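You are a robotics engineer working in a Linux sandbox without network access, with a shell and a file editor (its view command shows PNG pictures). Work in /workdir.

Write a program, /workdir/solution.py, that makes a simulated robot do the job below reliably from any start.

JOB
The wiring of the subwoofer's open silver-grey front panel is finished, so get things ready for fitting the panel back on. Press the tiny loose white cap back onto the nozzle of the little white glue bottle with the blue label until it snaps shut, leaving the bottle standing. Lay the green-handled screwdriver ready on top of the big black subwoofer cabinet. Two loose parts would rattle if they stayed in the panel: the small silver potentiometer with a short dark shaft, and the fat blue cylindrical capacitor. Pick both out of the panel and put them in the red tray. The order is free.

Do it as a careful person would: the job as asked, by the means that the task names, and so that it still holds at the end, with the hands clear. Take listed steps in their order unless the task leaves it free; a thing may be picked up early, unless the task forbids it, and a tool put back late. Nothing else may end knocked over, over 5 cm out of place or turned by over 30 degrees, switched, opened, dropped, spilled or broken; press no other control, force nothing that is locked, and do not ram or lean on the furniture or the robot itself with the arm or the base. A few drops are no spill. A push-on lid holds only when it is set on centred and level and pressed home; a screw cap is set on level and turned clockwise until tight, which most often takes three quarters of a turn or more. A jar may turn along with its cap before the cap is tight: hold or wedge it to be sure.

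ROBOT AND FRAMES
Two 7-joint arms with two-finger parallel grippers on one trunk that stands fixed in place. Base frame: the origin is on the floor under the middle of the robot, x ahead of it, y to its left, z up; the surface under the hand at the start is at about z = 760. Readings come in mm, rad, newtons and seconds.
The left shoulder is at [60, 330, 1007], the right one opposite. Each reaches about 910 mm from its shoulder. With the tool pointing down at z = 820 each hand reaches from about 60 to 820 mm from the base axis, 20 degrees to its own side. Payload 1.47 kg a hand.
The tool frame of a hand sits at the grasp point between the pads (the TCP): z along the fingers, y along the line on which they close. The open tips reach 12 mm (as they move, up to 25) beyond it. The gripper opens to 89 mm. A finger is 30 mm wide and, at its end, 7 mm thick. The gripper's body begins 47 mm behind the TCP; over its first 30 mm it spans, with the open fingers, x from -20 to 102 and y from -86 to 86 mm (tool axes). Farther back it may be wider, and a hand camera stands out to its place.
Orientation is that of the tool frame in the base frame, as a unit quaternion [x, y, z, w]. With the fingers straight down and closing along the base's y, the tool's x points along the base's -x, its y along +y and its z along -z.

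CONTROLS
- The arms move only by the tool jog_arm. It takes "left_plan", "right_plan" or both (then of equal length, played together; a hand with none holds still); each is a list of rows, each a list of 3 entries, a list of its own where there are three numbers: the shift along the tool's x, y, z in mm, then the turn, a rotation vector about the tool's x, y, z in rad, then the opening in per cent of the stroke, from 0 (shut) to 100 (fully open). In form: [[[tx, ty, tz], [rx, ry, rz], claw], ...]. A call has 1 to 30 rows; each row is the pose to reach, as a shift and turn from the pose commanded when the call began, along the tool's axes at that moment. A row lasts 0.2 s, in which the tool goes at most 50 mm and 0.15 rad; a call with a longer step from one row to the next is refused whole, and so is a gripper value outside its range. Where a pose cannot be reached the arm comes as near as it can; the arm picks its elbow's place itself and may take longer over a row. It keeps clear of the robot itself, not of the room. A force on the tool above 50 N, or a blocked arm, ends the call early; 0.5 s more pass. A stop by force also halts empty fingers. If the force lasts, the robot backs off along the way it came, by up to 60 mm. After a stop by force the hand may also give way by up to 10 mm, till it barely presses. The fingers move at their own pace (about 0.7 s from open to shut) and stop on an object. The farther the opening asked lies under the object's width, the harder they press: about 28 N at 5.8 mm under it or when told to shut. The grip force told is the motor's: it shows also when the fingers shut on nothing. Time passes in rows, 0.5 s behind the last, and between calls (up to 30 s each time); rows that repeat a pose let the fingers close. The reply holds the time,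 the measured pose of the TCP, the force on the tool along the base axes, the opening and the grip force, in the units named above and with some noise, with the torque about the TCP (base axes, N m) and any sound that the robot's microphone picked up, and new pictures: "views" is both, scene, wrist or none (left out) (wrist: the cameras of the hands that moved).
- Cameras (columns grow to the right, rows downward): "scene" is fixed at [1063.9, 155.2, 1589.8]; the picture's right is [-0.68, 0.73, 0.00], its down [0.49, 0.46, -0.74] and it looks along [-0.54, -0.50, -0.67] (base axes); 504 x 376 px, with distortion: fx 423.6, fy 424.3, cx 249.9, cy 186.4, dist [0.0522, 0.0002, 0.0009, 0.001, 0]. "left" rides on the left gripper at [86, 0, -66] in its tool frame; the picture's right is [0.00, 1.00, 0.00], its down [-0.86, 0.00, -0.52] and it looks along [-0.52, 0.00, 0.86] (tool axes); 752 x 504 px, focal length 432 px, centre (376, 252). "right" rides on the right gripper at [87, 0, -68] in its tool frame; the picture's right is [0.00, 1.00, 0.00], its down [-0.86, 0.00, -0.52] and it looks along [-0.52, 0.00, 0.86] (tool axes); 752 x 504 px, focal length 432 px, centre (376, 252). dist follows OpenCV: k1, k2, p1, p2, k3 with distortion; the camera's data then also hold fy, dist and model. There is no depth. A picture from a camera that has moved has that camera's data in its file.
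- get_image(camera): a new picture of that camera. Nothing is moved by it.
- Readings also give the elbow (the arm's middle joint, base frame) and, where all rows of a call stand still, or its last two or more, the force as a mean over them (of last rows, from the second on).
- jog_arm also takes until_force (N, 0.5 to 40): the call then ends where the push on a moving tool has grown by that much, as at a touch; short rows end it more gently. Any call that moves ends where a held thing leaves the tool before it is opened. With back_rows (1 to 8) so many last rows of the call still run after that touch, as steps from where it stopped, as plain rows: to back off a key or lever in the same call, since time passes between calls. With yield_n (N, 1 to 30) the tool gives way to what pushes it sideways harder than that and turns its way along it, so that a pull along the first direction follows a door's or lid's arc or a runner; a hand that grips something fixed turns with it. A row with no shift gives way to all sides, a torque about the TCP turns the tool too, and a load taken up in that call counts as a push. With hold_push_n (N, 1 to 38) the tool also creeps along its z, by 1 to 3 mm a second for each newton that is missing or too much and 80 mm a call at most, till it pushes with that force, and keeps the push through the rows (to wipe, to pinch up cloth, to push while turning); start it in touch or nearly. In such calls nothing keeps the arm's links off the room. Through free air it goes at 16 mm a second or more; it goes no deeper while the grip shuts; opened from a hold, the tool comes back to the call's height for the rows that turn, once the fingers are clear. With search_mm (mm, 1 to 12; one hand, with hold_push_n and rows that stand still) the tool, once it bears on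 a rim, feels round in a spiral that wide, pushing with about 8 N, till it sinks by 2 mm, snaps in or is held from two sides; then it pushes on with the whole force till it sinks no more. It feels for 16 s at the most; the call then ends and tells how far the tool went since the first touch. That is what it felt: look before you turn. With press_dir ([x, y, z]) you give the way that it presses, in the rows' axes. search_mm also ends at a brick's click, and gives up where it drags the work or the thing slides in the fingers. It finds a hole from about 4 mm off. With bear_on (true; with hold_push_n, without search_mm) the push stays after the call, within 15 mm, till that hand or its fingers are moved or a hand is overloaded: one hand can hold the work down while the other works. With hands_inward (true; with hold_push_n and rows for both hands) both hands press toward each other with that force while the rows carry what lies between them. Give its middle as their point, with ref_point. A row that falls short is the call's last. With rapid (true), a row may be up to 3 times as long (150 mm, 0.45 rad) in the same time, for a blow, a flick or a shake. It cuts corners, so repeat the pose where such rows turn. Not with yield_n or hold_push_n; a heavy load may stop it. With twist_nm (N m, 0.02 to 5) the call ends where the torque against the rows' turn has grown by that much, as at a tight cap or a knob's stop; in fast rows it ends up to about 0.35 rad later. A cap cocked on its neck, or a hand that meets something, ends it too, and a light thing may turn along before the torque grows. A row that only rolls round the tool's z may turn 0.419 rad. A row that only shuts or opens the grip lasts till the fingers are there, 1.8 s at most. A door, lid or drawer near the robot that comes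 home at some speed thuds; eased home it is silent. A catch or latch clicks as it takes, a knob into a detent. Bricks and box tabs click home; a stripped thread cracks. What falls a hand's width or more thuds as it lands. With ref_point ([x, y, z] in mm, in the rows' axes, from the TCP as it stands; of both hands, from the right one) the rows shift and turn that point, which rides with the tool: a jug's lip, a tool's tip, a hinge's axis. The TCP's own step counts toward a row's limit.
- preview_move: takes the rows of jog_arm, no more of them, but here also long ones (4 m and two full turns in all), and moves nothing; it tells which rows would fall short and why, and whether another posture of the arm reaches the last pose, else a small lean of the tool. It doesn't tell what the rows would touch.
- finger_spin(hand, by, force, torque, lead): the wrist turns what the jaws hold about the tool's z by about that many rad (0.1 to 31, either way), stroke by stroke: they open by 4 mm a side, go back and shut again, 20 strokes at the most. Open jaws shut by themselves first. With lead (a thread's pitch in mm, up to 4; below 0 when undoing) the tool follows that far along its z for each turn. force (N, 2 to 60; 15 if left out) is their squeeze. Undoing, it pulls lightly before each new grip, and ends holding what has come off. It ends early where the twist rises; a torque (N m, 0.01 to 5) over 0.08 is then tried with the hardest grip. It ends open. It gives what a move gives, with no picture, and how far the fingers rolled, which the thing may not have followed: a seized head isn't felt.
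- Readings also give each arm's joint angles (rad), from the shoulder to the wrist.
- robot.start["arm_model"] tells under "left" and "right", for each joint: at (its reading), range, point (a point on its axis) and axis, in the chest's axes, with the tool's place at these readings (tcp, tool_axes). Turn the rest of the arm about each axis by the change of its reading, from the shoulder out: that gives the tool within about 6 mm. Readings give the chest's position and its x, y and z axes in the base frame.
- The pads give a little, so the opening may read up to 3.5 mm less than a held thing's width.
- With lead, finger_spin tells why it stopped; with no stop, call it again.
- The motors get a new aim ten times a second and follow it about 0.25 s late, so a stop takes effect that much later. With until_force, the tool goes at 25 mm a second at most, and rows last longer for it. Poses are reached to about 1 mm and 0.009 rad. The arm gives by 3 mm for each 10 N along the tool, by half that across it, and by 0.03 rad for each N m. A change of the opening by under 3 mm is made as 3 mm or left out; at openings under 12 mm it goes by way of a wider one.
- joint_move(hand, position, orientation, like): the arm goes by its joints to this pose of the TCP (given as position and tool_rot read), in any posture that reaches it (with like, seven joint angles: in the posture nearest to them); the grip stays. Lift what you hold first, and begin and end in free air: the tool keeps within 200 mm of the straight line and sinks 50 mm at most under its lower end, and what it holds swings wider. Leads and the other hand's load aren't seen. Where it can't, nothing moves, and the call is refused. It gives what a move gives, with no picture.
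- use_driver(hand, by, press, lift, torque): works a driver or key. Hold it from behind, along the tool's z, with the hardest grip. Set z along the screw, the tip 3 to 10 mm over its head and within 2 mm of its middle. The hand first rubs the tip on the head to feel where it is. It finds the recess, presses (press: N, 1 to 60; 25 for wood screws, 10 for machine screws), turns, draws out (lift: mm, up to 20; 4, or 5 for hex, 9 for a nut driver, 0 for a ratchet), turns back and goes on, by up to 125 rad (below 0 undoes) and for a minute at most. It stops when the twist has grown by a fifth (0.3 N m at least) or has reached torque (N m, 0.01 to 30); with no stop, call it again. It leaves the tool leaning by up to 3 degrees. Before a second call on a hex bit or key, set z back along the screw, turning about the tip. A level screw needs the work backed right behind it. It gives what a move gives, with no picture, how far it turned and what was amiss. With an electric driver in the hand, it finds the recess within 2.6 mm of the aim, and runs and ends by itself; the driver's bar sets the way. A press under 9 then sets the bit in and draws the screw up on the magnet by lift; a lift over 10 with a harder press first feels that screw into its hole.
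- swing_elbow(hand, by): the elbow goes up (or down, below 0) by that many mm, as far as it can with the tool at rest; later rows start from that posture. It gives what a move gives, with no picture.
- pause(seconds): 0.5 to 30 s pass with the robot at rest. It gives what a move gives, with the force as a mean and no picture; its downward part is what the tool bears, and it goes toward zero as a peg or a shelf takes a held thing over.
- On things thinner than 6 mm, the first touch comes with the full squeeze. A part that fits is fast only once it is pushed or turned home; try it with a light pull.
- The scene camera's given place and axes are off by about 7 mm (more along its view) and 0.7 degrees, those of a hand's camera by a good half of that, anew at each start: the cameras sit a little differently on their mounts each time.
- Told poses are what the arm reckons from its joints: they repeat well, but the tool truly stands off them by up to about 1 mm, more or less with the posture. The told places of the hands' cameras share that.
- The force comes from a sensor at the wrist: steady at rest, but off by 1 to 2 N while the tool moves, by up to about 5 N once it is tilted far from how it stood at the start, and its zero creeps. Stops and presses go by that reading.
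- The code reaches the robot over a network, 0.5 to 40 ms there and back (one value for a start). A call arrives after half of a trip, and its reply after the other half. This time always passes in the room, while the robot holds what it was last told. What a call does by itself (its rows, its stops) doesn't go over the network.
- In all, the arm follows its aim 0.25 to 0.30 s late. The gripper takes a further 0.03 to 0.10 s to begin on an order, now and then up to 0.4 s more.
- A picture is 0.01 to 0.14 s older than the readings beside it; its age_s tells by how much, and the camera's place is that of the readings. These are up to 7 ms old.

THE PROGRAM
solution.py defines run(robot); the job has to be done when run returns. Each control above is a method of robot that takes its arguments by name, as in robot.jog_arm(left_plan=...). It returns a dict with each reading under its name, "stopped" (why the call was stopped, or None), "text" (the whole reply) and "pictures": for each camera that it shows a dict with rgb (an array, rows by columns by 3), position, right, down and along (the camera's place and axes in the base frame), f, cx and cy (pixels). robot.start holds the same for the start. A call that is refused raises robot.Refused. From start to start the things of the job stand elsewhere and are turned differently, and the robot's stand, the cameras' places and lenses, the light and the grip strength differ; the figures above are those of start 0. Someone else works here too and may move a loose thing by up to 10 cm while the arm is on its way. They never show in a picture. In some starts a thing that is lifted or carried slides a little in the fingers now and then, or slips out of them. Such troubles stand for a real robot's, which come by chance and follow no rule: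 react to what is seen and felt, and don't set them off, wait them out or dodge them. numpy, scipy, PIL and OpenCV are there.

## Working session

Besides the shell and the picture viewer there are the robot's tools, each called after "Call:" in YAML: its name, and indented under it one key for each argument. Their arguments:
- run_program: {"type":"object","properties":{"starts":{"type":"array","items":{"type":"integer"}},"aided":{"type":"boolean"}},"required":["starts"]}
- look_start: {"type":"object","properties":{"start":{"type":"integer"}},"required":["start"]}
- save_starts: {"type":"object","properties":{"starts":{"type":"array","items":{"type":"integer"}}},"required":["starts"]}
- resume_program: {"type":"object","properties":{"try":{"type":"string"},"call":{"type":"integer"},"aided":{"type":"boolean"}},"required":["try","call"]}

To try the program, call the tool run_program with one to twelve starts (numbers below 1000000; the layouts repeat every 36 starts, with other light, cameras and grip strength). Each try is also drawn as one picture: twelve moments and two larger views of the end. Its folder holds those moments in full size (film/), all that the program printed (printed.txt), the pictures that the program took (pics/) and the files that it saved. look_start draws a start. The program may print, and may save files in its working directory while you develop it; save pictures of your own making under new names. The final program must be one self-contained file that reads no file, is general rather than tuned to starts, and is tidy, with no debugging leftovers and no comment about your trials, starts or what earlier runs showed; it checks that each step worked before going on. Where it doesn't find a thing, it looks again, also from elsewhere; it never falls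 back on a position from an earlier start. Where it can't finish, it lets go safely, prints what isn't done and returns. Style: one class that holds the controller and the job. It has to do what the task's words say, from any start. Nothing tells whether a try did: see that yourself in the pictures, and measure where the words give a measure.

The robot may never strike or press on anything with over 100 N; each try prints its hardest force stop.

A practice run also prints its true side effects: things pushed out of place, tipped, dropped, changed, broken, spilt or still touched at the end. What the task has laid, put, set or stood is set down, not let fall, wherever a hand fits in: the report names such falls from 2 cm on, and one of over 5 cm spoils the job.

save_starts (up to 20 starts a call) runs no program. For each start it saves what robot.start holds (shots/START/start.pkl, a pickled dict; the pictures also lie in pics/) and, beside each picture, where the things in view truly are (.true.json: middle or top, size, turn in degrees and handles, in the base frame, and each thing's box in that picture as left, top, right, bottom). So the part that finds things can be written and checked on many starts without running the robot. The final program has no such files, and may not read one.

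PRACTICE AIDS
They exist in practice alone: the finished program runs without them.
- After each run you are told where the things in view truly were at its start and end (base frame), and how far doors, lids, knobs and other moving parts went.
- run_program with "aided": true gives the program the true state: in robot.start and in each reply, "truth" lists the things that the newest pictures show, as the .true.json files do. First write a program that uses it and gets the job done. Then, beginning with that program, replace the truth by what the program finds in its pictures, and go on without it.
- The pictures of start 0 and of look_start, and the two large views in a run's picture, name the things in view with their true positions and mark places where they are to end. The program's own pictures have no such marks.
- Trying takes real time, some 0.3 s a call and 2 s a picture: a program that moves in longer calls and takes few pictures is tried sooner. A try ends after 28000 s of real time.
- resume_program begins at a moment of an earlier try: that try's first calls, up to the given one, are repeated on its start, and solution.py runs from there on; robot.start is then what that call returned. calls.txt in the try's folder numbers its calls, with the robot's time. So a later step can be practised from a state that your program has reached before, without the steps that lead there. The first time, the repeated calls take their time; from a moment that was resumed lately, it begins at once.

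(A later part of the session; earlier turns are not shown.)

View /workdir/dev/v.png

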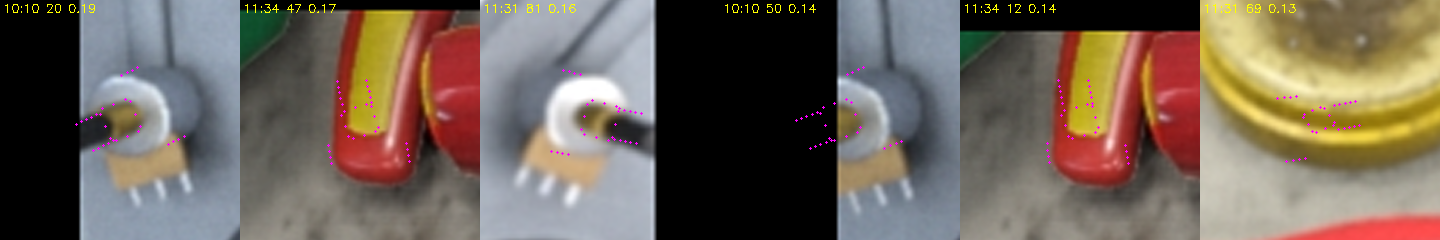

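```bash
cd /workdir/dev; wc -l main.py; sed -n 1,420p main.py
```

```text
980 main.py
"""Cap the glue bottle, lay the screwdriver on the cabinet, put two loose parts in the tray.

Lengths are in mm and angles in degrees. A pose is (x, y, z, yaw, tilt): the fingers always
close along a level line, and lean by tilt from straight down toward the direction yaw.
"""
from contextlib import suppress
from functools import partial
from types import SimpleNamespace as Record

import cv2
import numpy as np
from scipy import ndimage
from scipy.optimize import least_squares
from scipy.spatial.transform import Rotation

TABLE = 760.0
UP = np.array([0.0, 0.0, 1.0])
STROKE = 88.85

CAMERA_AT = np.array([86.5, 0.0, -67.9])
CAMERA_AXES = Rotation.from_euler("ZX", [90, -31.14], degrees=True).as_matrix()

NOZZLE_TOP = TABLE + 101.0
CABINET_TOP = TABLE + 232.0
CABINET_SIZE = np.array([258.0, 170.0])
TRAY_SIZE = np.array([120.0, 90.0])
WIDE_VIEW = 430.0
IMPOSSIBLE = 500.0

# The tints in which edges are sought, and how a tint behaves across an edge:
# higher inside, different either way, or the same on both sides.
LIGHT, COOL, BLUE, GREEN, RED, TAN = range(6)
RISE, EDGE, FLAT = range(3)


class Workbench:
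    """One arm of the robot, what its camera has found, and the job."""

    def __init__(self, robot):
        self.robot = robot
        self.readings = dict(robot.start)
        self.shapes = self.catalogue()
        self.hand = None
        self.opening = STROKE
        self.held = None
        self.snapped = False
        self.missed = []
        self.mount = np.zeros(6)
        self.finger_pictures = []
        self.views = []
        self.cloud = np.empty((0, 3))
        self.work_area = None
        self.leads = {}
        self.places = {}

    # ---------------------------------------------------------------- geometry

    @staticmethod
    def heading(yaw):
        yaw = np.radians(yaw)
        return np.stack([np.cos(yaw), np.sin(yaw), np.zeros_like(yaw)], -1)

    @staticmethod
    def bearing(vector):
        return np.degrees(np.arctan2(vector[..., 1], vector[..., 0]))

    @staticmethod
    def wrap(angle):
        return (angle + 180) % 360 - 180

    @staticmethod
    def apart(first, second):
        return np.linalg.norm(first[..., :2] - second[..., :2], axis=-1)

    @staticmethod
    def shifted(pose, by):
        return np.concatenate([pose[..., :3] + by, pose[..., 3:]], -1)

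    def axes(self, pose):
        """The tool's axes as the columns of a matrix, for one pose or many."""
        ahead, tilt = self.heading(pose[..., 3]), np.radians(pose[..., 4:])
        x = ahead * np.cos(tilt) + UP * np.sin(tilt)
        z = ahead * np.sin(tilt) - UP * np.cos(tilt)
        return np.stack([x, np.cross(z, x), z], -1)

    def pose_for(self, point, in_tool, yaw, tilt):
        """The pose that brings a point of the tool frame to a point of the room."""
        pose = np.r_[point, yaw, tilt].astype(float)
        return self.shifted(pose, -self.axes(pose) @ in_tool)

    def arm_bearing(self, point):
        return self.bearing(point[..., :3] - self.robot.start["arm_model"][self.hand]["point"][0])

    @staticmethod
    def fingertip(width):
        """How far the fingertips reach beyond the TCP at this opening."""
        return np.sqrt(55 ** 2 - (width / 2 - 9) ** 2) - 30.04

    def hand_points(self, width):
        """Points that fill the fingers and the rest of the hand, in the tool frame."""
        half, tip = width / 2, self.fingertip(width)
        fingers = [(-15, 15, half, half + 6.5, tip - 10, tip),
                   (-15, 15, half, half + 13, tip - 40, tip - 10)]
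        body = [(-15, 15, half, half + 16, tip - 52, tip - 40),
                (-20, 20, 0, min(half + 52, 86), -95, tip - 52),
                (-25, 35, 0, 55, -80, -47), (35, 120, 0, 25, -110, -58), (-60, 50, 0, 55, -230, -80)]

        def fill(boxes, step):
            grids = [np.meshgrid(*[np.linspace(low, high, 2 + int((high - low) / step))
                                   for low, high in np.reshape(box, (3, 2))]) for box in boxes]
            points = np.vstack([np.stack(grid, -1).reshape(-1, 3) for grid in grids])
            return np.vstack([points, points * [1, -1, 1]])

        return fill(fingers, 5), fill(body, 16)

    def joints_for(self, poses, hand):
        """Elbow-up joint angles for many poses, and by how much each pose is missed."""
        model = self.robot.start["arm_model"][hand]
        goal, goal_axes = poses[:, :3] - self.readings["chest position"], self.axes(poses)
        low, high = np.transpose(model["range"]) + [[0.15], [-0.15]]
        low[3] = 0.62
        sense, bearing = model["axis"][0][2], self.bearing(goal - model["point"][0])
        joints = np.tile([0, 0.2, 0, 1.7, 0, 1.0, 0], (len(poses), 1))
        joints[:, 0] = sense * np.radians(bearing)
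        joints[:, 6] = sense * np.radians(self.wrap(bearing - poses[:, 3]))
        for step in range(36):
            turn, shift, points, lines = np.tile(np.eye(3), (len(poses), 1, 1)), 0, [], []
            for angle, point, axis in zip((joints - model["at"]).T, model["point"], model["axis"]):
                points.append(turn @ point + shift)
                lines.append(turn @ axis)
                turn = turn @ Rotation.from_rotvec(np.outer(angle, axis)).as_matrix()
                shift = points[-1] - turn @ point
            tcp, points, lines = turn @ model["tcp"] + shift, np.stack(points, 1), np.stack(lines, 1)
            twist = Rotation.from_matrix(goal_axes @ model["tool_axes"] @ turn.mT).as_rotvec()
            miss = np.hstack([(goal - tcp) / 300, twist])[..., None]
            jacobian = np.dstack([np.cross(lines, tcp[:, None] - points) / 300, lines]).mT
            drift = (joints * [0, 0, -0.3, 0, -0.1, 0, 0] * (step < 26))[..., None]
            pull = np.linalg.solve(jacobian @ jacobian.mT + 2e-3 * np.eye(6), miss - jacobian @ drift)
            change = (drift + jacobian.mT @ pull)[..., 0]
            change /= np.maximum(1, abs(change).max(1, keepdims=True) / 0.3)
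            joints = np.clip(joints + change, low, high)
        return joints, 300 * np.linalg.norm(miss[..., 0], axis=1)

    # ---------------------------------------------------------------- planning

    @staticmethod
    def cells(points):
        """Row and column of points in a height map of the room with 2 mm cells."""
        return (np.clip(points[..., 0] / 2 + 0.5, 0, 699).astype(int),
                np.clip(points[..., 1] / 2 + 500.5, 0, 999).astype(int))

    def obstacles(self, target=None):
        """Height maps of what the hand should miss: (heights, weight for fingers, for body)."""
        seen, solid = np.zeros((2, 700, 1000), np.float32)
        cloud = self.cloud[self.cloud[:, 2] > TABLE + 5]
        if target:
            offset, axis, grasp = cloud - target.at, self.heading(target.yaw), target.shape.grasps[0]
            offset -= np.outer(np.clip(offset @ axis, -target.shape.reach, target.shape.reach), axis)
            beside = np.hypot(offset[:, 0], offset[:, 1]) > grasp.width / 2 + 5
            cloud = cloud[beside & (offset[:, 2] > 5 - grasp.depth)]
        np.maximum.at(seen, self.cells(cloud), cloud[:, 2])
        if "bottle" in self.places:
            bottle = self.places["bottle"]
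            middle = tuple(map(int, self.cells(bottle.at)[::-1]))
            for half_axes, top in (((6, 9), -39), ((5, 5), -23), ((3, 3), 5)):
                cv2.ellipse(solid, middle, half_axes, -bottle.yaw, 0, 360, NOZZLE_TOP + top, -1)
        if "cabinet" in self.places:
            corners = self.corners(self.places["cabinet"], CABINET_SIZE + 18)
            cv2.fillConvexPoly(solid, np.int32(self.cells(corners)[::-1]).T, CABINET_TOP + 12)
        layers = [(seen, 0, 60, 0), (seen, 4, 6, 100), (seen, 20, 0, 15),
                  (solid, 2, 3000, 0), (solid, 8, 20, 5000), (solid, 24, 1, 30)]
        maps = []
        for heights, margin, *weights in layers:
            disc = cv2.getStructuringElement(cv2.MORPH_ELLIPSE, (margin + 1, margin + 1))
            maps.append((cv2.dilate(heights, disc) + margin / 2, weights))
        return maps

    def corners(self, place, size):
        signs = np.array([[1, 1], [1, -1], [-1, -1], [-1, 1]])
        return place.at + (signs * size / 2) @ self.heading(place.yaw + np.array([0, 90]))

    def within(self, point, place, size):
        return np.all(abs(self.heading(place.yaw + np.array([0, 90])) @ (point - place.at)) < size / 2)

    def crowding(self, poses, width, maps):
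        """A cost for each pose that grows as the hand nears or enters obstacles."""
        cost = 0
        for part, points in enumerate(self.hand_points(width)):
            points = poses[..., None, :3] + points @ self.axes(poses).mT
            cells = self.cells(points)
            for heights, weights in maps:
                cost += weights[part] * np.sqrt(np.clip((heights[cells] - points[..., 2]) / 4, 0, 1).mean(-1))
        return cost

    def strain(self, poses):
        """A cost for each pose that grows as the arm's posture gets awkward."""
        joints, miss = self.joints_for(poses.reshape(-1, 5), self.hand)
        elbow, roll, bend, spin = abs(joints[:, 3:].T)
        excess = [10 * (0.9 - elbow), 10 * (elbow - 2.55), 3 * (roll - 1.1),
                  4 * (0.35 - joints[:, 5]), 4 * (bend - 2.2), 5 * (spin - 2.1)]
        return (np.maximum(excess, 0).sum(0) + IMPOSSIBLE * (miss > 1)).reshape(poses.shape[:-1])

    @staticmethod
    def cheapest(poses, cost):
        if cost.min() >= IMPOSSIBLE:
            raise RuntimeError("no free pose within reach")
        return poses[cost.argmin()]

    # ---------------------------------------------------------------- moving

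    def reading(self, name):
        return np.array(self.readings[f"{self.hand}_{name}"], float)

    def pose(self):
        x, y, z = Rotation.from_quat(self.reading("tool_rot")).as_matrix().T
        return np.r_[self.reading("position"), self.bearing(y) + 90, np.degrees(np.arctan2(x[2], -z[2]))]

    def in_room(self, in_tool):
        return self.reading("position") + Rotation.from_quat(self.reading("tool_rot")).apply(in_tool)

    def path(self, start, end, step):
        """Poses from start to end that turn the way which keeps the wrist off its stop."""
        ends = np.array([start, end])
        bearing = self.arm_bearing(ends)
        ends[:, 3] = bearing + self.wrap(ends[:, 3] - bearing)
        change = ends[1] - ends[0]
        count = max(np.linalg.norm(change[:3]) / step, np.linalg.norm(change[3:]) / 6.5)
        return np.linspace(*ends, int(count) + 2)[1:]

    def follow(self, poses, **options):
        """Jog through the poses; true if something stopped the hand on its way."""
        for first in range(0, len(poses), 30):
            batch = poses[first:first + 30]
            back = Rotation.from_quat(self.reading("tool_rot")).inv()
            shifts = back.apply(batch[:, :3] - self.reading("position"))
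            turns = (back * Rotation.from_matrix(self.axes(batch))).as_rotvec()
            rows = [[shift.tolist(), turn.tolist(), 100 * (self.opening / STROKE)]
                    for shift, turn in zip(shifts, turns)]
            self.take(self.robot.jog_arm(**{f"{self.hand}_plan": rows}, **options))
            if self.readings["stopped"]:
                return True
        return False

    def take(self, reply):
        self.readings.update({"heard": None, **reply})

    def move(self, pose, step=25.0, rest=3, **options):
        return self.follow(np.vstack([self.path(self.pose(), pose, step)] + [pose] * rest), **options)

    def set_opening(self, width, **options):
        self.opening = width
        rows = [[[0, 0, 0], [0, 0, 0], 100 * (width / STROKE)]] * 4
        self.take(self.robot.jog_arm(**{f"{self.hand}_plan": rows}, **options))

    def travel(self, goal, opening=None, **options):
        """Go up, across at a height that clears everything, and down to the goal."""
        start, maps = self.pose(), self.obstacles()
        opening = self.opening if opening is None else opening
        width = max(opening, self.reading("width"))
        crossings = []
        for level in NOZZLE_TOP + 50 + 25 * np.arange(9):
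            ends = [self.shifted(pose, UP * max(level - pose[2], 0)) for pose in (start, goal)]
            cost = self.crowding(self.shifted(self.path(*ends, 15), -10 * UP), width, maps).max()
            crossings.append((cost + level / 50, ends))
        above_start, above_goal = min(crossings, key=lambda crossing: crossing[0])[1]
        stopped = above_start[2] > start[2] + 1 and self.move(above_start, rest=0)
        if not stopped:
            self.opening = opening
            stopped = self.move(above_goal, 35, rest=1)
        self.check_grip()
        if stopped or np.linalg.norm(self.pose()[:2] - goal[:2]) > 25 or self.move(goal, 20, **options):
            self.check_grip()
            raise RuntimeError("the hand did not get through")

    def swing_to(self, hand, pose):
        """Go to a pose high above the bench by the joints, ending with the elbow up."""
        joints, _ = self.joints_for(pose[None], hand)
        self.take(self.robot.joint_move(hand=hand, position=pose[:3].tolist(), like=joints[0].tolist(),
                                        orientation=Rotation.from_matrix(self.axes(pose)).as_quat().tolist()))

    def use_hand(self, hand):
        """Park the other arm and turn this one toward the work."""
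        if hand != self.hand:
            self.hand, self.mount, self.finger_pictures = hand, np.zeros(6), []
            other, side = ("right", -1) if hand == "left" else ("left", 1)
            self.swing_to(other, np.array([300.0, 560 * side, TABLE + 440, 45 * side, 0]))
            self.face(self.work_area)

    def face(self, point):
        shoulder, yaw = self.robot.start["arm_model"][self.hand]["point"][0], self.arm_bearing(point)
        self.swing_to(self.hand, np.r_[(shoulder + 420 * self.heading(yaw))[:2], TABLE + 400, yaw, 20])

    def untwist(self, point):
        """Jogging lets the elbow creep sideways and down; start afresh before it gets low."""
        pose = self.pose()
        joints, _ = self.joints_for(pose[None], self.hand)
        if abs(self.reading("joint angles") - joints[0])[:3].max() > 1.2:
            self.move(self.shifted(pose, max(TABLE + 380 - pose[2], 0) * UP), rest=0)
            with suppress(self.robot.Refused):
                self.face(point)

    # ---------------------------------------------------------------- pictures

    def view(self, camera=None):
        """The newest picture of a camera, with its geometry and the pixels that fingers leave free."""
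        camera = camera or self.hand
        picture = self.readings["pictures"][camera]
        axes = Rotation.from_matrix(np.column_stack([picture[key] for key in ("right", "down", "along")])).as_matrix()
        lens = np.array([[picture["f"], 0, picture["cx"] - 0.5],
                         [0, picture.get("fy", picture["f"]), picture["cy"] - 0.5], [0, 0, 1]])
        view = Record(rgb=picture["rgb"], lens=lens, axes=axes, at=np.array(picture["position"]),
                      free=np.ones(picture["rgb"].shape[:2], np.uint8))
        if camera == "scene":
            view.rgb, view.free = (cv2.undistort(image, lens, np.array(picture["dist"])) for image in (view.rgb, view.free))
            return view
        view.tool, view.tcp = axes @ CAMERA_AXES.T, np.array(self.readings[f"{camera}_position"])
        self.seat(view, self.mount)
        width = self.readings[f"{camera}_width"]
        profile = ((-2, 4), (10, 4), (18, -10), (26, -45), (60, -66), (-2, -70))
        for side in (-1, 1):
            hull = np.array([(x, side * (width / 2 + y), self.fingertip(width) + z) for x in (-15, 15) for y, z in profile])
            pixels = self.project(view, view.tcp + hull @ view.tool.T)
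            cv2.fillConvexPoly(view.free, cv2.convexHull(pixels.astype(np.int32)), 0)
        return view

    @staticmethod
    def seat(view, mount):
        """Place a hand camera's view by its mount's shift (mm) and turn (mrad)."""
        view.at = view.tcp + view.tool @ (CAMERA_AT + mount[:3])
        view.axes = view.tool @ CAMERA_AXES @ Rotation.from_rotvec(mount[3:] / 1000).as_matrix()
        return view

    @staticmethod
    def project(view, points):
        rays = (points - view.at) @ view.axes @ view.lens.T
        return rays[..., :2] / np.maximum(rays[..., 2:], 1e-3)

    @staticmethod
    def at_height(view, pixels, z):
        rays = np.insert(np.asarray(pixels, float), 2, 1, -1) @ (view.axes @ np.linalg.inv(view.lens)).T
        return view.at + rays * ((z - view.at[2]) / rays[..., 2])[..., None]

    @staticmethod
    def homography(view, z):
        """From (x, y) on the level plane at z to pixels."""
        return view.lens @ view.axes.T @ np.column_stack([[1, 0, 0], [0, 1, 0], z * UP - view.at])

    @staticmethod
    def sample(image, pixels):
        return ndimage.map_coordinates(image, [pixels[..., 1], pixels[..., 0]], order=1)

    def calibrate(self, lens):
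        """Find how the camera sits on its mount from the outline of the open fingers."""
        gray = np.mean(self.finger_pictures, 0, dtype=np.float32)
        edges = [((-10, 0, -1.22), (10, 0, -1.22), 14), ((-14.62, 0, -20), (-14.62, 0, -6), 12),
                 ((14.77, 2.8, -1.23), (14.77, 5.7, -1.23), 8), ((16, 6.74, -5), (16, 6.74, -13), 8)]
        points = np.vstack([np.linspace(*edge) for edge in edges]) + [0, STROKE / 2, self.fingertip(STROKE)]
        along = np.vstack([np.tile(np.subtract(end, begin), (count, 1)) for begin, end, count in edges])
        points, along = np.vstack([points, points * [1, -1, 1]]), np.vstack([along, along * [-1, 1, -1]])
        view = Record(lens=lens, tool=np.eye(3), tcp=np.zeros(3))

        def outline(mount, shift=0):
            return self.project(self.seat(view, mount), points + shift)

        mount = np.zeros(6)
        normals = (outline(mount, along / 100) - outline(mount)) @ [[0, -1], [1, 0]]
        normals /= np.linalg.norm(normals, axis=1, keepdims=True)
        shifts = np.mgrid[-11:12, -11:12, -11:12].reshape(3, -1).T
        pixels, soft = outline(mount, -shifts[:, None]), cv2.GaussianBlur(np.log(np.minimum(gray, 110) + 10), (0, 0), 1.5)
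        contrast = self.sample(soft, pixels + 3 * normals) - self.sample(soft, pixels - 3 * normals)
        mount[:3] = shifts[np.minimum(contrast, 0.4).mean(1).argmax()]
        soft = cv2.GaussianBlur(gray, (0, 0), 0.8)
        for reach in (5, 2):
            pixels = outline(mount) + np.arange(-reach, reach, 0.1)[:, None, None] * normals
            slope = ndimage.gaussian_filter1d(self.sample(soft, pixels + normals) - self.sample(soft, pixels - normals), 3, axis=0)
            found, weight = pixels[slope.argmax(0), np.arange(len(points))], np.clip(slope.max(0) / 30, 0, 1)
            mount = least_squares(lambda m: np.r_[weight * ((outline(m) - found) * normals).sum(1), 0.3 * m / [3, 3, 3, 4, 4, 4]],
                                  mount, loss="soft_l1", f_scale=0.3).x
        self.mount = mount

    def relief(self, views):
        """Points of the room, from the level planes at which neighbouring views agree."""
        first, size = views[0], views[0].free.shape[::-1]
        nearest = max(first.at[2] - CABINET_TOP - 25, 125)
        levels = first.at[2] - 1 / np.linspace(1 / (first.at[2] - TABLE + 12), 1 / nearest, 80)
        details = []
        for view in views:
            log = np.log(cv2.GaussianBlur(view.rgb.astype(np.float32), (0, 0), 0.8) + 25)
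            details.append(np.dstack([log - 0.9 * cv2.GaussianBlur(log, (0, 0), 4), np.float32(1 - view.free)]))
        costs = np.zeros((len(levels), *first.free.shape), np.float32)
        for cost, z in zip(costs, levels):
            for view, detail in zip(views[1:], details[1:]):
                warp = self.homography(first, z) @ np.linalg.inv(self.homography(view, z))
                difference = cv2.absdiff(cv2.warpPerspective(detail, warp, size, borderValue=(0, 0, 0, 1)), details[0])
                cost += np.minimum(cv2.transform(difference, np.ones((1, 4))), 0.6)
            cost[:] = cv2.GaussianBlur(cost, (0, 0), 1.6)
        best = np.clip(costs.argmin(0), 1, len(levels) - 2)
        below, least, above = np.take_along_axis(costs, np.array([best - 1, best, best + 1]), 0)
        for offset in range(-4, 5):
            np.put_along_axis(costs, np.clip(best + offset, 0, len(levels) - 1)[None], 9, 0)
        sure = (least < np.minimum(below, above)) & (least < 0.35) & (costs.min(0) > 1.35 * least + 0.015)
        sure &= (first.free > 0) & (cv2.morphologyEx(np.uint8(best), cv2.MORPH_GRADIENT, np.ones((5, 5))) < 4)
        best = np.int16(best * sure)
        cv2.filterSpeckles(best, 0, 40, 1)
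        kept = np.nonzero(best)
        level = best[kept] + (below - above)[kept] / (2 * (below + above - 2 * least)[kept])
        pixels = np.column_stack(kept[::-1])
        points = self.at_height(first, pixels, np.interp(level, range(len(levels)), levels))
        return points[self.shown(views, self.at_height(first, pixels, TABLE))]

    def shown(self, views, points):
        return np.all([self.sample(view.free, self.project(view, points)) for view in views], 0)

    def viewpoints(self, target, distance):
        """Three free poses, side by side, from which the camera looks down on the target."""
        choices = []
        for turn in range(-90, 91, 30):
            for tilt in (1, 11, 21, 31, 41, 51, 61):
                yaw = self.arm_bearing(target) + turn
                pose = self.pose_for(target, CAMERA_AT + distance * CAMERA_AXES[:, 2], yaw, tilt)
```

```bash
cd /workdir/dev; sed -n 420,700p main.py
```

```text
                pose = self.pose_for(target, CAMERA_AT + distance * CAMERA_AXES[:, 2], yaw, tilt)
                aside = [self.shifted(pose, 0.14 * distance * self.heading(yaw + way)) for way in (135, -135)]
                choices.append(([pose] + aside, abs(turn) / 60 + abs(tilt - 31) / 8))
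        poses, bias = map(np.array, zip(*choices))
        cost = self.strain(poses) + self.crowding(self.shifted(poses, -10 * UP), STROKE, self.obstacles())
        return self.cheapest(poses, cost.max(1) + bias)

    def inspect(self, target, distance):
        """Take three views of the target and renew the cloud there; false if it is out of reach."""
        try:
            poses, views = self.viewpoints(target, distance), []
        except RuntimeError:
            return False
        self.untwist(target)
        for pose in poses:
            if views:
                self.move(pose, 20, views="wrist")
            else:
                self.travel(pose, 0 if self.held else STROKE, views="wrist")
            views.append(self.view())
        self.check_grip()
        if not self.held:
            self.finger_pictures += [cv2.cvtColor(view.rgb, cv2.COLOR_RGB2GRAY) for view in views]
            self.calibrate(views[0].lens)
        self.views = [self.seat(view, self.mount) for view in views]
        self.cloud = np.vstack([self.cloud[~self.shown(views, self.cloud)], self.relief(views)])
        return True

    # ---------------------------------------------------------------- finding

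    @staticmethod
    def tints(view):
        """How light, cool, blue, green, red and tan each pixel is, as one tall image."""
        if not hasattr(view, "tints"):
            r, g, b = cv2.split(cv2.GaussianBlur(view.rgb.astype(np.float32), (0, 0), 0.8))
            colours = [b - (r + g) / 2, b - np.maximum(r, g), g - np.maximum(r, b),
                       r - np.maximum(g, b), np.minimum(r - b, 2 * (g - b))]
            tints = np.array([np.log(np.minimum(g, b) + 15), *(colours / (r + g + b + 30))])
            tints[BLUE:] = np.maximum(tints[BLUE:], -0.03)
            tints[GREEN] = cv2.morphologyEx(tints[GREEN], cv2.MORPH_CLOSE, np.ones((9, 9)))
            tints[:, cv2.erode(view.free, None, borderValue=0) == 0] = np.nan
            view.tints = tints
        return view.tints

    @classmethod
    def catalogue(cls):
        """How each thing looks and is gripped in each way it can rest, x being along its length.

        rest: height of its origin; mark: tint, size and place of a blob that gives it away;
        slack: how far from an edge its two sides are compared; sure: the score that confirms it;
        reach: half the length of its axis. For a grasp the fingers open to gap, go depth below
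        the origin and shift along it, and close on width.
        """
        def edges(points, along, radius, tint, contrast, kind=RISE):
            return np.array([[*point, *way, radius, tint, contrast, kind]
                             for point, way in zip(points, np.broadcast_to(along, np.shape(points)))])

        def rod(begin, end, radius, count, *look):
            points, along = np.linspace(begin, end, count), np.subtract(end, begin)
            return np.vstack([edges(points, side * along, radius, *look) for side in (1, -1)])

        def ring(middle, radius, count, *look, arc=180):
            turns = np.linspace(-arc, arc, 2 * count + 1)[1::2]
            return edges(middle + radius * cls.heading(turns), radius * cls.heading(turns + 90), 0, *look)

        def box(middle, size, counts, *look):
            sides = []
            for side in range(4):
                out, along = cls.heading(np.array([90 * side, 90 * side + 90]))
                spread = np.linspace(-0.38, 0.38, counts[side % 2]) * size[1 - side % 2]
                sides.extend(edges(middle + size[side % 2] / 2 * out + np.outer(spread, along), along, 0, *look))
            return np.array(sides)

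        def shape(*parts, **facts):
            return Record(edges=np.vstack(parts), splits=np.cumsum([len(part) for part in parts])[:-1], **facts)

        def grasp(width, gap, depth, turns, shifts=(0,), bias=0):
            return [Record(width=width, gap=gap, depth=depth, turns=turns, shift=shift, bias=bias + abs(shift) / 20)
                    for shift in shifts]

        origin, all_round, half_round = np.zeros(3), range(0, 360, 15), range(0, 180, 15)
        by_sides, by_ends = (0, 180), (90, 270)
        shoulder = ring(-48 * UP, np.array([19, 12, 0]), 16, COOL, 0.008)
        return {
            "cap": {"upright": shape(
                *np.split(ring(6.6 * UP, 4.85, 24, LIGHT, 0.12), 8),
                ring(6.6 * UP, 2.5, 8, LIGHT, 0.15, FLAT), ring(6.6 * UP, 4.85, 8, GREEN, 0.1, FLAT),
                rest=6.7, mark=(LIGHT, 3, 6.6 * UP), turns=[0], slack=1.4, sure=0.7, reach=0,
                grasps=grasp(9.7, 16, 5, all_round) + grasp(9.7, 16, 5, all_round, [-7], bias=40))},
            "bottle": {
                "open": shape(
                    *np.split(ring(origin, 1.35, 12, LIGHT, 0.03), 2), shoulder,
                    ring(-25 * UP, 5.5, 12, LIGHT, 0.25, FLAT),
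                    rest=101, mark=(LIGHT, 1, origin), turns=half_round, slack=1.2, sure=0.62),
                "capped": shape(
                    ring(4 * UP, 4.85, 20, LIGHT, 0.05), shoulder, ring(4 * UP, 2, 8, LIGHT, 0.15, FLAT),
                    rest=101, mark=(LIGHT, 3, 4 * UP), turns=half_round, slack=1.6, sure=0.6)},
            "potentiometer": {
                "upright": shape(
                    ring(2 * UP, 7.6, 16, LIGHT, 0.1), rod(12 * UP, 17 * UP, 2.9, 4, LIGHT, -0.15),
                    box((-10, 0, 0), (6, 14), (5, 3), TAN, 0.03),
                    rest=5, mark=(TAN, 3, (-10, 0, 0)), turns=all_round, slack=2, sure=0.68, reach=6,
                    grasps=grasp(15.5, 25, 3.5, by_sides)),
                "lying": shape(
                    rod((-10, 0, 3), (-5, 0, 1), 7.6, 4, LIGHT, 0.08, EDGE), box(UP, (6, 6.5), (3, 3), TAN, 0.05),
                    rod((5, 0, -1), (11, 0, -3), 2.9, 5, LIGHT, -0.15), box(UP, (6, 6.5), (3, 3), GREEN, 0.2, FLAT),
                    rest=6.5, mark=(TAN, 2, origin), turns=all_round, slack=2, sure=0.62, reach=0,
                    grasps=grasp(24, 34, 5, by_ends))},
            "capacitor": {
                "lying": shape(
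                    *np.split(rod((-17, 0, 0), (17, 0, 0), 10.5, 8, BLUE, 0.12), 2),
                    *np.split(box(5 * UP, (41, 18), (5, 0), BLUE, 0.12), 2),
                    rest=10.5, mark=(BLUE, 9, origin), turns=half_round, slack=4, sure=0.58, reach=12,
                    grasps=grasp(21, 30, 7, by_sides, (0, -4, 4, -8)) + grasp(40, 50, 5, by_ends, bias=15)),
                "upright": shape(
                    ring(10 * UP, 7.2, 12, BLUE, -0.08), rod(-5 * UP, 10 * UP, 10.5, 4, BLUE, 0.08),
                    rest=30, mark=(BLUE, 9, origin), turns=[0], slack=2.5, sure=0.52, reach=0,
                    grasps=grasp(21, 32, 10, all_round))},
            "screwdriver": {"lying": shape(
                rod((-36, 0, 0), (12, 0, 0), 12.5, 8, GREEN, 0.06), rod((25, 0, 0), (29, 0, 0), 9.5, 2, GREEN, 0.06),
                box((-1, 0, 0), (86, 16), (4, 0), GREEN, 0.06), rod((52, 0, 0), (110, 0, 0), 2.8, 8, LIGHT, 0.1, EDGE),
                rest=13, mark=(GREEN, 20, (-6, 0, 0)), turns=range(0, 360, 10), slack=5, sure=0.58, reach=36,
                grasps=grasp(26, 37, 10.5, by_sides, (0, 5, -6, -13, -20)))},
            "tray": {"upright": shape(
                *np.split(box(origin, TRAY_SIZE, (6, 12), RED, 0.08), 2),
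                rest=25, mark=(RED, 35, origin), turns=half_round, slack=10, sure=0.58)},
            "cabinet": {"upright": shape(
                box(origin, CABINET_SIZE, (8, 12), LIGHT, 0.15, EDGE), ring((-130, 0, 0), 76, 16, LIGHT, 0.2, arc=75),
                box((40, 0, 0), (130, 125), (5, 5), LIGHT, 0.1, FLAT),
                rest=CABINET_TOP - TABLE, mark=(LIGHT, 28, (-95, 0, 0)), turns=range(0, 360, 6), slack=12, sure=0.6)},
        }

    def match(self, shape, views, guesses, slack):
        """How well the views show the outline at each guess (x, y, z, yaw), at most 1."""
        radius, tint, contrast, kind = shape.edges[:, 6:].T
        turn = Rotation.from_rotvec(guesses[:, 3:] * UP, degrees=True).as_matrix().mT
        points, along = guesses[:, None, :3] + shape.edges[:, :3] @ turn, shape.edges[:, 3:6] @ turn
        scores = []
        for view in views:
            outward = np.cross(points - view.at, along)
            outward /= np.linalg.norm(outward, axis=-1, keepdims=True) + 1e-9
            height, width = view.free.shape
            sides = []
            for reach in (np.where(radius > 0, np.maximum(radius - slack, 0), -slack), radius + slack):
                pixels = np.clip(self.project(view, points + reach[:, None] * outward), 0, [width - 1, height - 1])
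                pixels[..., 1] += tint * height
                sides.append(cv2.remap(self.tints(view).reshape(-1, width), pixels.astype(np.float32), None, cv2.INTER_LINEAR))
            rise = (sides[0] - sides[1]) / contrast
            rise /= 1 + abs(rise)
            scores.append(np.select([kind == EDGE, kind == FLAT], [abs(rise), 1 - 2 * abs(rise)], rise))
        scores = np.stack(scores, 1)
        parts = [np.nansum(part, (1, 2)) / np.maximum(np.isfinite(part).sum((1, 2)), part.shape[2] * 0.3 * (1 + len(views)))
                 for part in np.split(scores, shape.splits, 2)]
        return 0.6 * np.mean(parts, 0) + 0.4 * np.min(parts, 0)

    def guesses(self, shape, heights):
        """Places and turns of a thing that would explain the blobs of its tint."""
        tint, size, (ahead, _, above) = shape.mark
        guesses = []
        for view in self.views:
            image = self.tints(view)[tint]
            image = np.nan_to_num(image, nan=np.nanmedian(image))
            blur = size * view.lens[0, 0] * abs(view.axes[2, 2]) / max(view.at[2] - heights[0], 50)
            blobs = cv2.GaussianBlur(image, (0, 0), blur) - cv2.GaussianBlur(image, (0, 0), 1.6 * blur)
            peaks = blobs == cv2.dilate(blobs, np.ones((5, 5)))
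            grid = ~np.any(np.indices(blobs.shape) % int(0.7 * blur + 1), 0)
            pixels = np.vstack([np.argwhere(spots)[np.argsort(-blobs[spots])[:count], ::-1]
                                for spots, count in ((peaks, 8 + 400 // size ** 2), (grid, 25))])
            for z in heights:
                marks = self.at_height(view, pixels, z + above) - above * UP
                guesses += [np.insert(marks - ahead * self.heading(yaw), 3, yaw, 1) for yaw in shape.turns]
        return np.vstack(guesses)

    def shortlist(self, shape, guesses, avoid):
        """The few distinct guesses that match best, each shifted to where it fits."""
        scores = np.hstack([self.match(shape, self.views, batch, shape.slack) for batch in np.array_split(guesses, 8)])
        scores -= sum(self.apart(guesses, spot) < 8 * shape.slack for spot in avoid)
        shifts = np.mgrid[-2:3, -2:3, :1, :1].reshape(4, -1).T * shape.slack
        guesses = (guesses[np.argsort(-scores)[:150], None] + shifts).reshape(-1, 4)
        scores = self.match(shape, self.views, guesses, shape.slack)
        for _ in range(10):
            best = guesses[scores.argmax()]
            scores -= (self.apart(guesses, best) < 3 * shape.slack) & (abs(self.wrap(guesses[:, 3] - best[3])) < 25)
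            yield best

    def refine(self, shape, views, guess, level):
        """Climb from a guess to the best match near it; with level, its height is kept."""
        sight = guess[:3] - np.mean([view.at for view in views], 0)
        ways = [[1, 0, 0, 0], [0, 1, 0, 0]]
        if not level:
            ways.append(np.r_[4 * sight / np.linalg.norm(sight), 0])
        if len(shape.turns) > 1:
            ways.append([0, 0, 0, 80 / abs(shape.edges[:, :2]).max()])
        steps = ((np.indices([3] * len(ways)).reshape(len(ways), -1).T + 1) % 3 - 1) @ np.array(ways)
        for slack, step in shape.slack * np.repeat([(1, 0.8), (0.8, 0.4), (0.6, 0.2), (0.5, 0.07)], 3, 0):
            guesses = guess + step * steps
            guess = guesses[self.match(shape, views, guesses, slack).argmax()]
        score = self.match(shape, views, guess[None], 0.8 * shape.slack)[0]
        return Record(at=guess[:3], yaw=guess[3], shape=shape, margin=score - shape.sure, level=level)

    def find(self, name, floor=TABLE, avoid=()):
        """The best match for a thing in the newest views; its margin is positive if it is sure."""
        found = []
        for shape in self.shapes[name].values():
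            heights = floor + shape.rest + np.array([0, 11, 24] if hasattr(shape, "grasps") else [0])
            for guess in self.shortlist(shape, self.guesses(shape, heights), avoid):
                place = self.refine(shape, self.views, guess, len(heights) == 1)
                if not place.level and place.at[2] < heights[0] + 4:
                    on_floor = self.at_height(self.views[0], self.project(self.views[0], place.at), heights[0])
                    place = self.refine(shape, self.views, np.r_[on_floor, place.yaw], True)
                found.append(place)
        return max(found, key=lambda place: place.margin)

    def lead(self, name, avoid=()):
        """Where a thing most likely is. From afar the bottle shows best as a lone white pillar."""
        tall, view = self.cloud[self.cloud[:, 2] > NOZZLE_TOP - 46], self.views[0]
        light = self.tints(view)[LIGHT]
        white = tall[self.sample(light, self.project(view, tall)) > np.nanmedian(light)]
        white = white[white[:, 2] < NOZZLE_TOP + 12]
        if name != "bottle" or not len(white):
            return self.find(name, avoid=avoid).at
        maps = np.zeros((2, 700, 1000), np.float32)
        maps[0][self.cells(white)] = maps[1][self.cells(tall)] = 1
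        pillars = cv2.GaussianBlur(maps[0], (0, 0), 4) - 4 * cv2.GaussianBlur(maps[1], (0, 0), 14)
        scores = pillars[self.cells(white)] - sum(self.apart(white, spot) < 30 for spot in avoid)
        return np.r_[white[scores.argmax(), :2], NOZZLE_TOP]

    def confirm(self, name, lead):
        """Look at a lead from close by; true if the thing is there or near."""
        distance = {"bottle": 175, "tray": 340, "cabinet": 340}.get(name, 260)
        on_cabinet = name != "cabinet" and self.within(lead, self.places["cabinet"], CABINET_SIZE)
        floor = CABINET_TOP if on_cabinet else TABLE
        lead = np.r_[lead[:2], floor + min(shape.rest for shape in self.shapes[name].values())]
        for _ in range(2):
            if not self.inspect(lead, distance):
                break
            place = self.find(name, floor)
            if place.margin > 0 and self.apart(place.at, lead) < distance / 6:
                self.places[name], self.leads[name] = place, place.at
                return True
            if place.margin < -0.12 or self.apart(place.at, lead) < 12:
                break
            lead = place.at
        return False

    def locate(self, name):
        """Find a thing afresh: where it was last seen, else from ever farther around."""
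        lead, rejected = self.leads[name], []
        middle = lead if name in self.places else self.work_area
        middle = np.r_[middle[:2], CABINET_TOP - 80 if name == "cabinet" else TABLE + 20]
        spots = [middle + radius * self.heading(self.arm_bearing(middle) + turn)
                 for radius, turns in ((0, [0]), (150, (90, 270, 0, 180)), (380, (90, 270, 45, 315))) for turn in turns]
        while not self.confirm(name, lead):
            rejected.append(lead)
            if not spots:
                raise LookupError(f"the {name} was not found")
            self.inspect(spots.pop(0), WIDE_VIEW)
            lead = self.lead(name, rejected[-2:])
        return self.places[name]

    def still_there(self, name, tolerance):
        """Measure a thing again in the picture just taken; false if it is no longer at its place."""
        known, view = self.places[name], self.view()
        place = self.refine(known.shape, [view], np.r_[known.at, known.yaw], True)
        if place.margin < -tolerance or self.apart(place.at, known.at) > 3 + known.shape.slack:
            return False
        if not known.level:
            place = self.refine(known.shape, self.views + [view] * 2, np.r_[known.at, known.yaw], False)
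        self.places[name] = place
        return True

    def survey(self):
        """Choose the hand from the first pictures, then get to know the bench with its camera."""
        self.views = [self.view(camera) for camera in self.readings["pictures"]]
        first = {name: self.find(name) for name in ("cabinet", "capacitor", "screwdriver", "tray")}
        self.leads = {name: place.at for name, place in first.items()}
        self.work_area = np.average(list(self.leads.values()), 0,
                                    [np.clip(place.margin + 0.15, 0.01, 0.1) for place in first.values()])
        self.use_hand("left" if self.work_area[1] > 50 else "right")
        cabinet = self.locate("cabinet")
        self.work_area = cabinet.at - CABINET_SIZE[0] * self.heading(cabinet.yaw)
```

```bash
cd /workdir/dev; sed -n 700,990p main.py
```

```text
        self.work_area = cabinet.at - CABINET_SIZE[0] * self.heading(cabinet.yaw)
        self.use_hand("left" if self.work_area[1] > 0 else "right")
        self.inspect(np.r_[self.work_area[:2], TABLE + 20], WIDE_VIEW + 60)
        for name in ("bottle", "cap", "screwdriver", "capacitor", "potentiometer"):
            self.leads[name] = self.lead(name)

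    # ---------------------------------------------------------------- handling

    def plan_grasp(self, name, deliveries):
        """The grasp and its pose that are freest and easiest, counting the best delivery they allow."""
        place, choices, costs = self.places[name], [], []
        maps = self.obstacles(place)
        for grasp in place.shape.grasps:
            for tilt in (0, 10, 20, 30, 40):
                lean, across = np.radians(tilt), max(-10, -0.6 * tilt)
                below = (grasp.depth - (14 + across) * np.sin(lean)) / np.cos(lean)
                grip = np.array([across, 0, self.fingertip(grasp.width) - below])
                poses = np.array([self.pose_for(place.at + grasp.shift * self.heading(yaw), grip, yaw, tilt)
                                  for yaw in np.add(grasp.turns, place.yaw)])
                crowding = np.maximum(*(self.crowding(poses, width, maps) for width in (grasp.gap, grasp.width)))
                strain = self.strain(np.array([poses, self.shifted(poses, 100 * UP)])).max(0)
                onward = deliveries(Record(name=name, grip=grip, tilt=tilt, gap=grasp.gap))[1].min()
                repeats = sum((self.apart(poses, missed) < 20) & (abs(self.wrap(poses[:, 3] - missed[3])) < 20)
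                              for missed in self.missed)
                choices += [(grasp, pose) for pose in poses]
                costs.append(crowding + strain + onward + grasp.bias + tilt / 15 + 15 * repeats)
        return self.cheapest(choices, np.hstack(costs))

    def pick(self, name, deliveries):
        """Take hold of a thing that has just been located, and lift it a little."""
        before, (grasp, pose) = self.places[name], self.plan_grasp(name, deliveries)
        self.travel(self.shifted(pose, 45 * UP), max(grasp.gap, 25), views="wrist")
        if not self.still_there(name, 0.25):
            raise RuntimeError(f"the {name} is no longer where it was seen")
        place = self.places[name]
        pose, self.opening = self.shifted(pose, place.at - before.at), grasp.gap
        self.move(self.shifted(pose, 32 * UP), 10)
        if self.move(pose, 2.5, until_force=4):
            if self.pose()[2] > pose[2] + 6:
                self.missed.append(pose)
                raise RuntimeError(f"the fingers met something beside the {name}")
            self.move(self.shifted(self.pose(), 1.5 * UP))
        self.set_opening(0)
        grip = Rotation.from_quat(self.reading("tool_rot")).inv().apply(place.at - self.pose()[:3])
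        self.held = Record(name=name, grip=grip * [1, 0, 1], tilt=pose[4], gap=grasp.gap, origin=self.pose())
        if abs(self.reading("width") - grasp.width) > 0.25 * grasp.width:
            self.missed.append(pose)
            self.release()
            raise RuntimeError(f"the fingers did not close on the {name}")
        self.move(self.shifted(self.pose(), 40 * UP), 8)
        self.check_grip()

    def check_grip(self):
        if self.held and self.reading("width") < 2.5:
            name, self.leads[self.held.name], self.held = self.held.name, self.in_room(self.held.grip), None
            raise RuntimeError(f"the {name} slipped out of the fingers")

    def delivery(self, deliveries):
        return self.cheapest(*deliveries(self.held))

    def load(self):
        """The upward force on the hand."""
        return self.reading("wrist_force")[2]

    def nudge(self, spot, rise):
        """Move up or down a little while in touch, staying over the spot."""
        now = self.pose()
        return self.move(self.shifted(now, np.r_[(spot - now)[:2] / 2, rise]))

    def unload(self, free):
        """Ease the hand up until it hardly presses, so that it stays put when it opens."""
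        spot = self.pose()
        for _ in range(12):
            if self.load() - free < 3:
                break
            self.nudge(spot, min((self.load() - free) / 3, 4))

    def release(self):
        gap, self.held = self.held.gap, None
        self.set_opening(max(gap, self.reading("width") + 7))
        self.move(self.shifted(self.pose(), 40 * UP), 8, rest=0)

    def set_down(self, pose):
        """Lower the held thing until it touches, at about this pose, and let it go."""
        free = self.load()
        touched = self.move(self.shifted(pose, -14 * UP), 1.6, until_force=2.5)
        self.check_grip()
        if not touched:
            raise RuntimeError(f"nothing was felt under the {self.held.name}")
        self.unload(free)
        self.leads[self.held.name] = self.in_room(self.held.grip)
        self.release()

    def let_go(self):
        """Put a thing that is still in the hand back where it was taken from, and lift the hand clear."""
        for _ in range(3):
            with suppress(RuntimeError):
                if self.held:
                    self.travel(self.shifted(self.held.origin, 35 * UP))
                    self.set_down(self.held.origin)
        self.move(self.shifted(self.pose(), max(NOZZLE_TOP + 50 - self.pose()[2], 0) * UP), 15)

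    # ---------------------------------------------------------------- the cap

    def nozzle_poses(self, held):
        """Poses that put the held point on the nozzle's tip, and what each costs."""
        nozzle, turns = self.places["bottle"].at, np.arange(-120, 121, 15)
        poses = np.array([self.pose_for(nozzle, held.grip, yaw, held.tilt) for yaw in self.arm_bearing(nozzle) + turns])
        crowding = self.crowding(self.shifted(poses, 12 * UP), 20, self.obstacles())
        return poses, self.strain(poses) + crowding + abs(turns) / 90

    def bring_to_nozzle(self):
        """Carry the cap to the bottle; gives the pose that puts the cap's middle on the nozzle's tip."""
        for tolerance in (0.08, 0.25, 0.25):
            pose = self.delivery(self.nozzle_poses)
            self.travel(self.shifted(pose, 28 * UP - pose[4] * self.heading(pose[3])), views="wrist")
            if self.still_there("bottle", tolerance):
                return self.pose_for(self.places["bottle"].at, self.held.grip, *pose[3:])
            self.locate("bottle")
        raise RuntimeError("the nozzle could not be made out")

    def slip_over_nozzle(self, pose):
        """Touch down lightly, about the aim, until the cap sinks deeper than its rim would let it."""
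        offsets = [radius * self.heading(pose[3] + turn) for radius in (2, 4) for turn in (0, 180, 60, 240, 120, 300)]
        offsets, touches, deep = [np.zeros(3)] + offsets, [], 2.5
        self.move(self.shifted(pose, 22 * UP))
        for _ in range(16):
            offset = offsets.pop(0)
            self.move(self.shifted(pose, offset + 16 * UP), 5)
            touched = self.move(self.shifted(pose, offset - 6 * UP), 1, until_force=2)
            self.check_grip()
            height = self.pose()[2] - pose[2]
            if touched and height < deep:
                return
            self.move(self.shifted(self.pose(), (16 - height) * UP), 5, rest=0)
            if touched:
                touches.append((height, offset))
                lowest, there = min(touches, key=lambda touch: touch[0])
                if lowest < height - 6:
                    offsets, touches, deep = [there] + offsets, [], height - 5
            if not offsets:
                break
        raise RuntimeError("the cap did not slide over the nozzle")

    def press_home(self, free, limit):
        """Press straight down in small steps until the snap is heard, then ease off."""
        spot = self.pose()
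        for _ in range(30):
            self.snapped |= "snap" in str(self.readings["heard"])
            if self.snapped or self.load() - free > limit or self.pose()[2] < spot[2] - 5:
                break
            self.nudge(spot, -2)
        self.unload(free)

    def press_with_fingertips(self):
        """Press on top of a cap that sits on the nozzle but has not snapped."""
        options = [self.nozzle_poses(Record(grip=(across, 0, self.fingertip(0)), tilt=tilt))
                   for across, tilt in ((0, 0), (-14, 20), (-14, 40))]
        pose = self.cheapest(*map(np.concatenate, zip(*options)))
        self.travel(self.shifted(pose, 16 * UP), 0)
        free = self.load()
        if self.move(pose, 1, until_force=2):
            self.press_home(free, 38)
        self.move(self.shifted(pose, 45 * UP), 8)

    def cap_bottle(self):
        capped = self.shapes["bottle"]["capped"]
        if self.locate("bottle").shape is not capped:
            self.snapped = False
            self.locate("cap")
            self.pick("cap", self.nozzle_poses)
            pose = self.bring_to_nozzle()
            free = self.load()
            self.slip_over_nozzle(pose)
            self.press_home(free, 22)
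            self.release()
            if self.locate("bottle").shape is not capped:
                raise RuntimeError("the cap did not stay on the nozzle")
        if not self.snapped:
            self.press_with_fingertips()
            if not self.snapped or self.locate("bottle").shape is not capped:
                raise RuntimeError("the cap did not snap shut")

    # ---------------------------------------------------------------- the screwdriver

    def cabinet_poses(self, held):
        """Poses that lay the screwdriver on the flat part of the top, behind the dome."""
        cabinet, turns = self.places["cabinet"], np.arange(-180, 180, 10)
        poses, bias = [], []
        for behind in (42, 30, 15):
            middle = cabinet.at + behind * self.heading(cabinet.yaw) + 13 * UP
            poses += [self.pose_for(middle - 42 * self.heading(yaw), held.grip, yaw, held.tilt)
                      for yaw in cabinet.yaw + turns]
            bias.extend(3 * self.heading(turns)[:, 1] ** 2 + (42 - behind) / 6)
        return np.array(poses), self.strain(np.array(poses)) + bias

    def screwdriver_is_laid(self):
        place = self.locate("screwdriver")
        middle = place.at + 42 * self.heading(place.yaw)
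        return middle[2] > CABINET_TOP and self.within(middle, self.places["cabinet"], CABINET_SIZE - 60)

    def lay_screwdriver(self):
        if self.screwdriver_is_laid():
            return
        self.pick("screwdriver", self.cabinet_poses)
        pose = self.delivery(self.cabinet_poses)
        self.move(self.shifted(self.pose(), (pose[2] + 42 - self.pose()[2]) * UP), rest=0)
        self.check_grip()
        self.travel(self.shifted(pose, 42 * UP))
        self.set_down(pose)
        if not self.screwdriver_is_laid():
            raise RuntimeError("the screwdriver did not stay on the cabinet")

    # ---------------------------------------------------------------- the loose parts

    def tray_poses(self, held):
        """Poses that set a part in either half of the tray, the half without the other part first."""
        tray, poses, bias = self.places["tray"], [], []
        others = [place.at for name, place in self.places.items() if name not in (held.name, "tray")]
        for side in (-24, 24):
            spot = np.r_[(tray.at + side * self.heading(tray.yaw))[:2], TABLE + 3 + self.places[held.name].shape.rest]
            poses += [self.pose_for(spot, held.grip, tray.yaw + turn, held.tilt) for turn in (0, 90, 180, 270)]
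            bias += [sum(3 * max(40 - self.apart(spot, other), 0) for other in others)] * 4
        poses = np.array(poses)
        return poses, self.strain(poses) + self.crowding(poses, held.gap, self.obstacles()) + bias

    def is_in_tray(self, name):
        place = self.locate(name)
        if self.apart(place.at, self.places["tray"].at) > TRAY_SIZE[0]:
            return False
        tray = self.places["tray"] if self.still_there("tray", 0.15) else self.locate("tray")
        return place.at[2] - place.shape.rest < tray.at[2] and self.within(place.at, tray, TRAY_SIZE - 8)

    def put_in_tray(self, name):
        if "tray" not in self.places:
            self.locate("tray")
        if self.is_in_tray(name):
            return
        self.pick(name, self.tray_poses)
        self.travel(self.viewpoints(self.places["tray"].at, 280)[0], views="wrist")
        if not self.still_there("tray", 0.15):
            self.locate("tray")
            for other in {"capacitor", "potentiometer"} - {name}:
                self.places[other] = self.find(other)
        pose = self.delivery(self.tray_poses)
        self.travel(self.shifted(pose, 32 * UP))
        self.set_down(pose)
        if not self.is_in_tray(name):
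            raise RuntimeError(f"the {name} did not end up in the tray")

    # ---------------------------------------------------------------- the job

    def attempt(self, label, step):
        """Try a step a few times, letting go safely after each failure; true if it worked."""
        for _ in range(4):
            try:
                step()
                return True
            except (RuntimeError, LookupError, self.robot.Refused) as trouble:
                print(f"{label}: {trouble}")
                self.let_go()
                if isinstance(trouble, LookupError):
                    break
        return False

    def work(self):
        steps = {
            "cap on the glue bottle": self.cap_bottle,
            "screwdriver on the cabinet": self.lay_screwdriver,
            "potentiometer in the tray": partial(self.put_in_tray, "potentiometer"),
            "capacitor in the tray": partial(self.put_in_tray, "capacitor"),
        }
        if self.attempt("looking over the bench", self.survey):
            for _ in range(2):
                steps = {label: step for label, step in steps.items() if not self.attempt(label, step)}
        for label in steps:
            print("Not done:", label)


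def run(robot):
    Workbench(robot).work()
```

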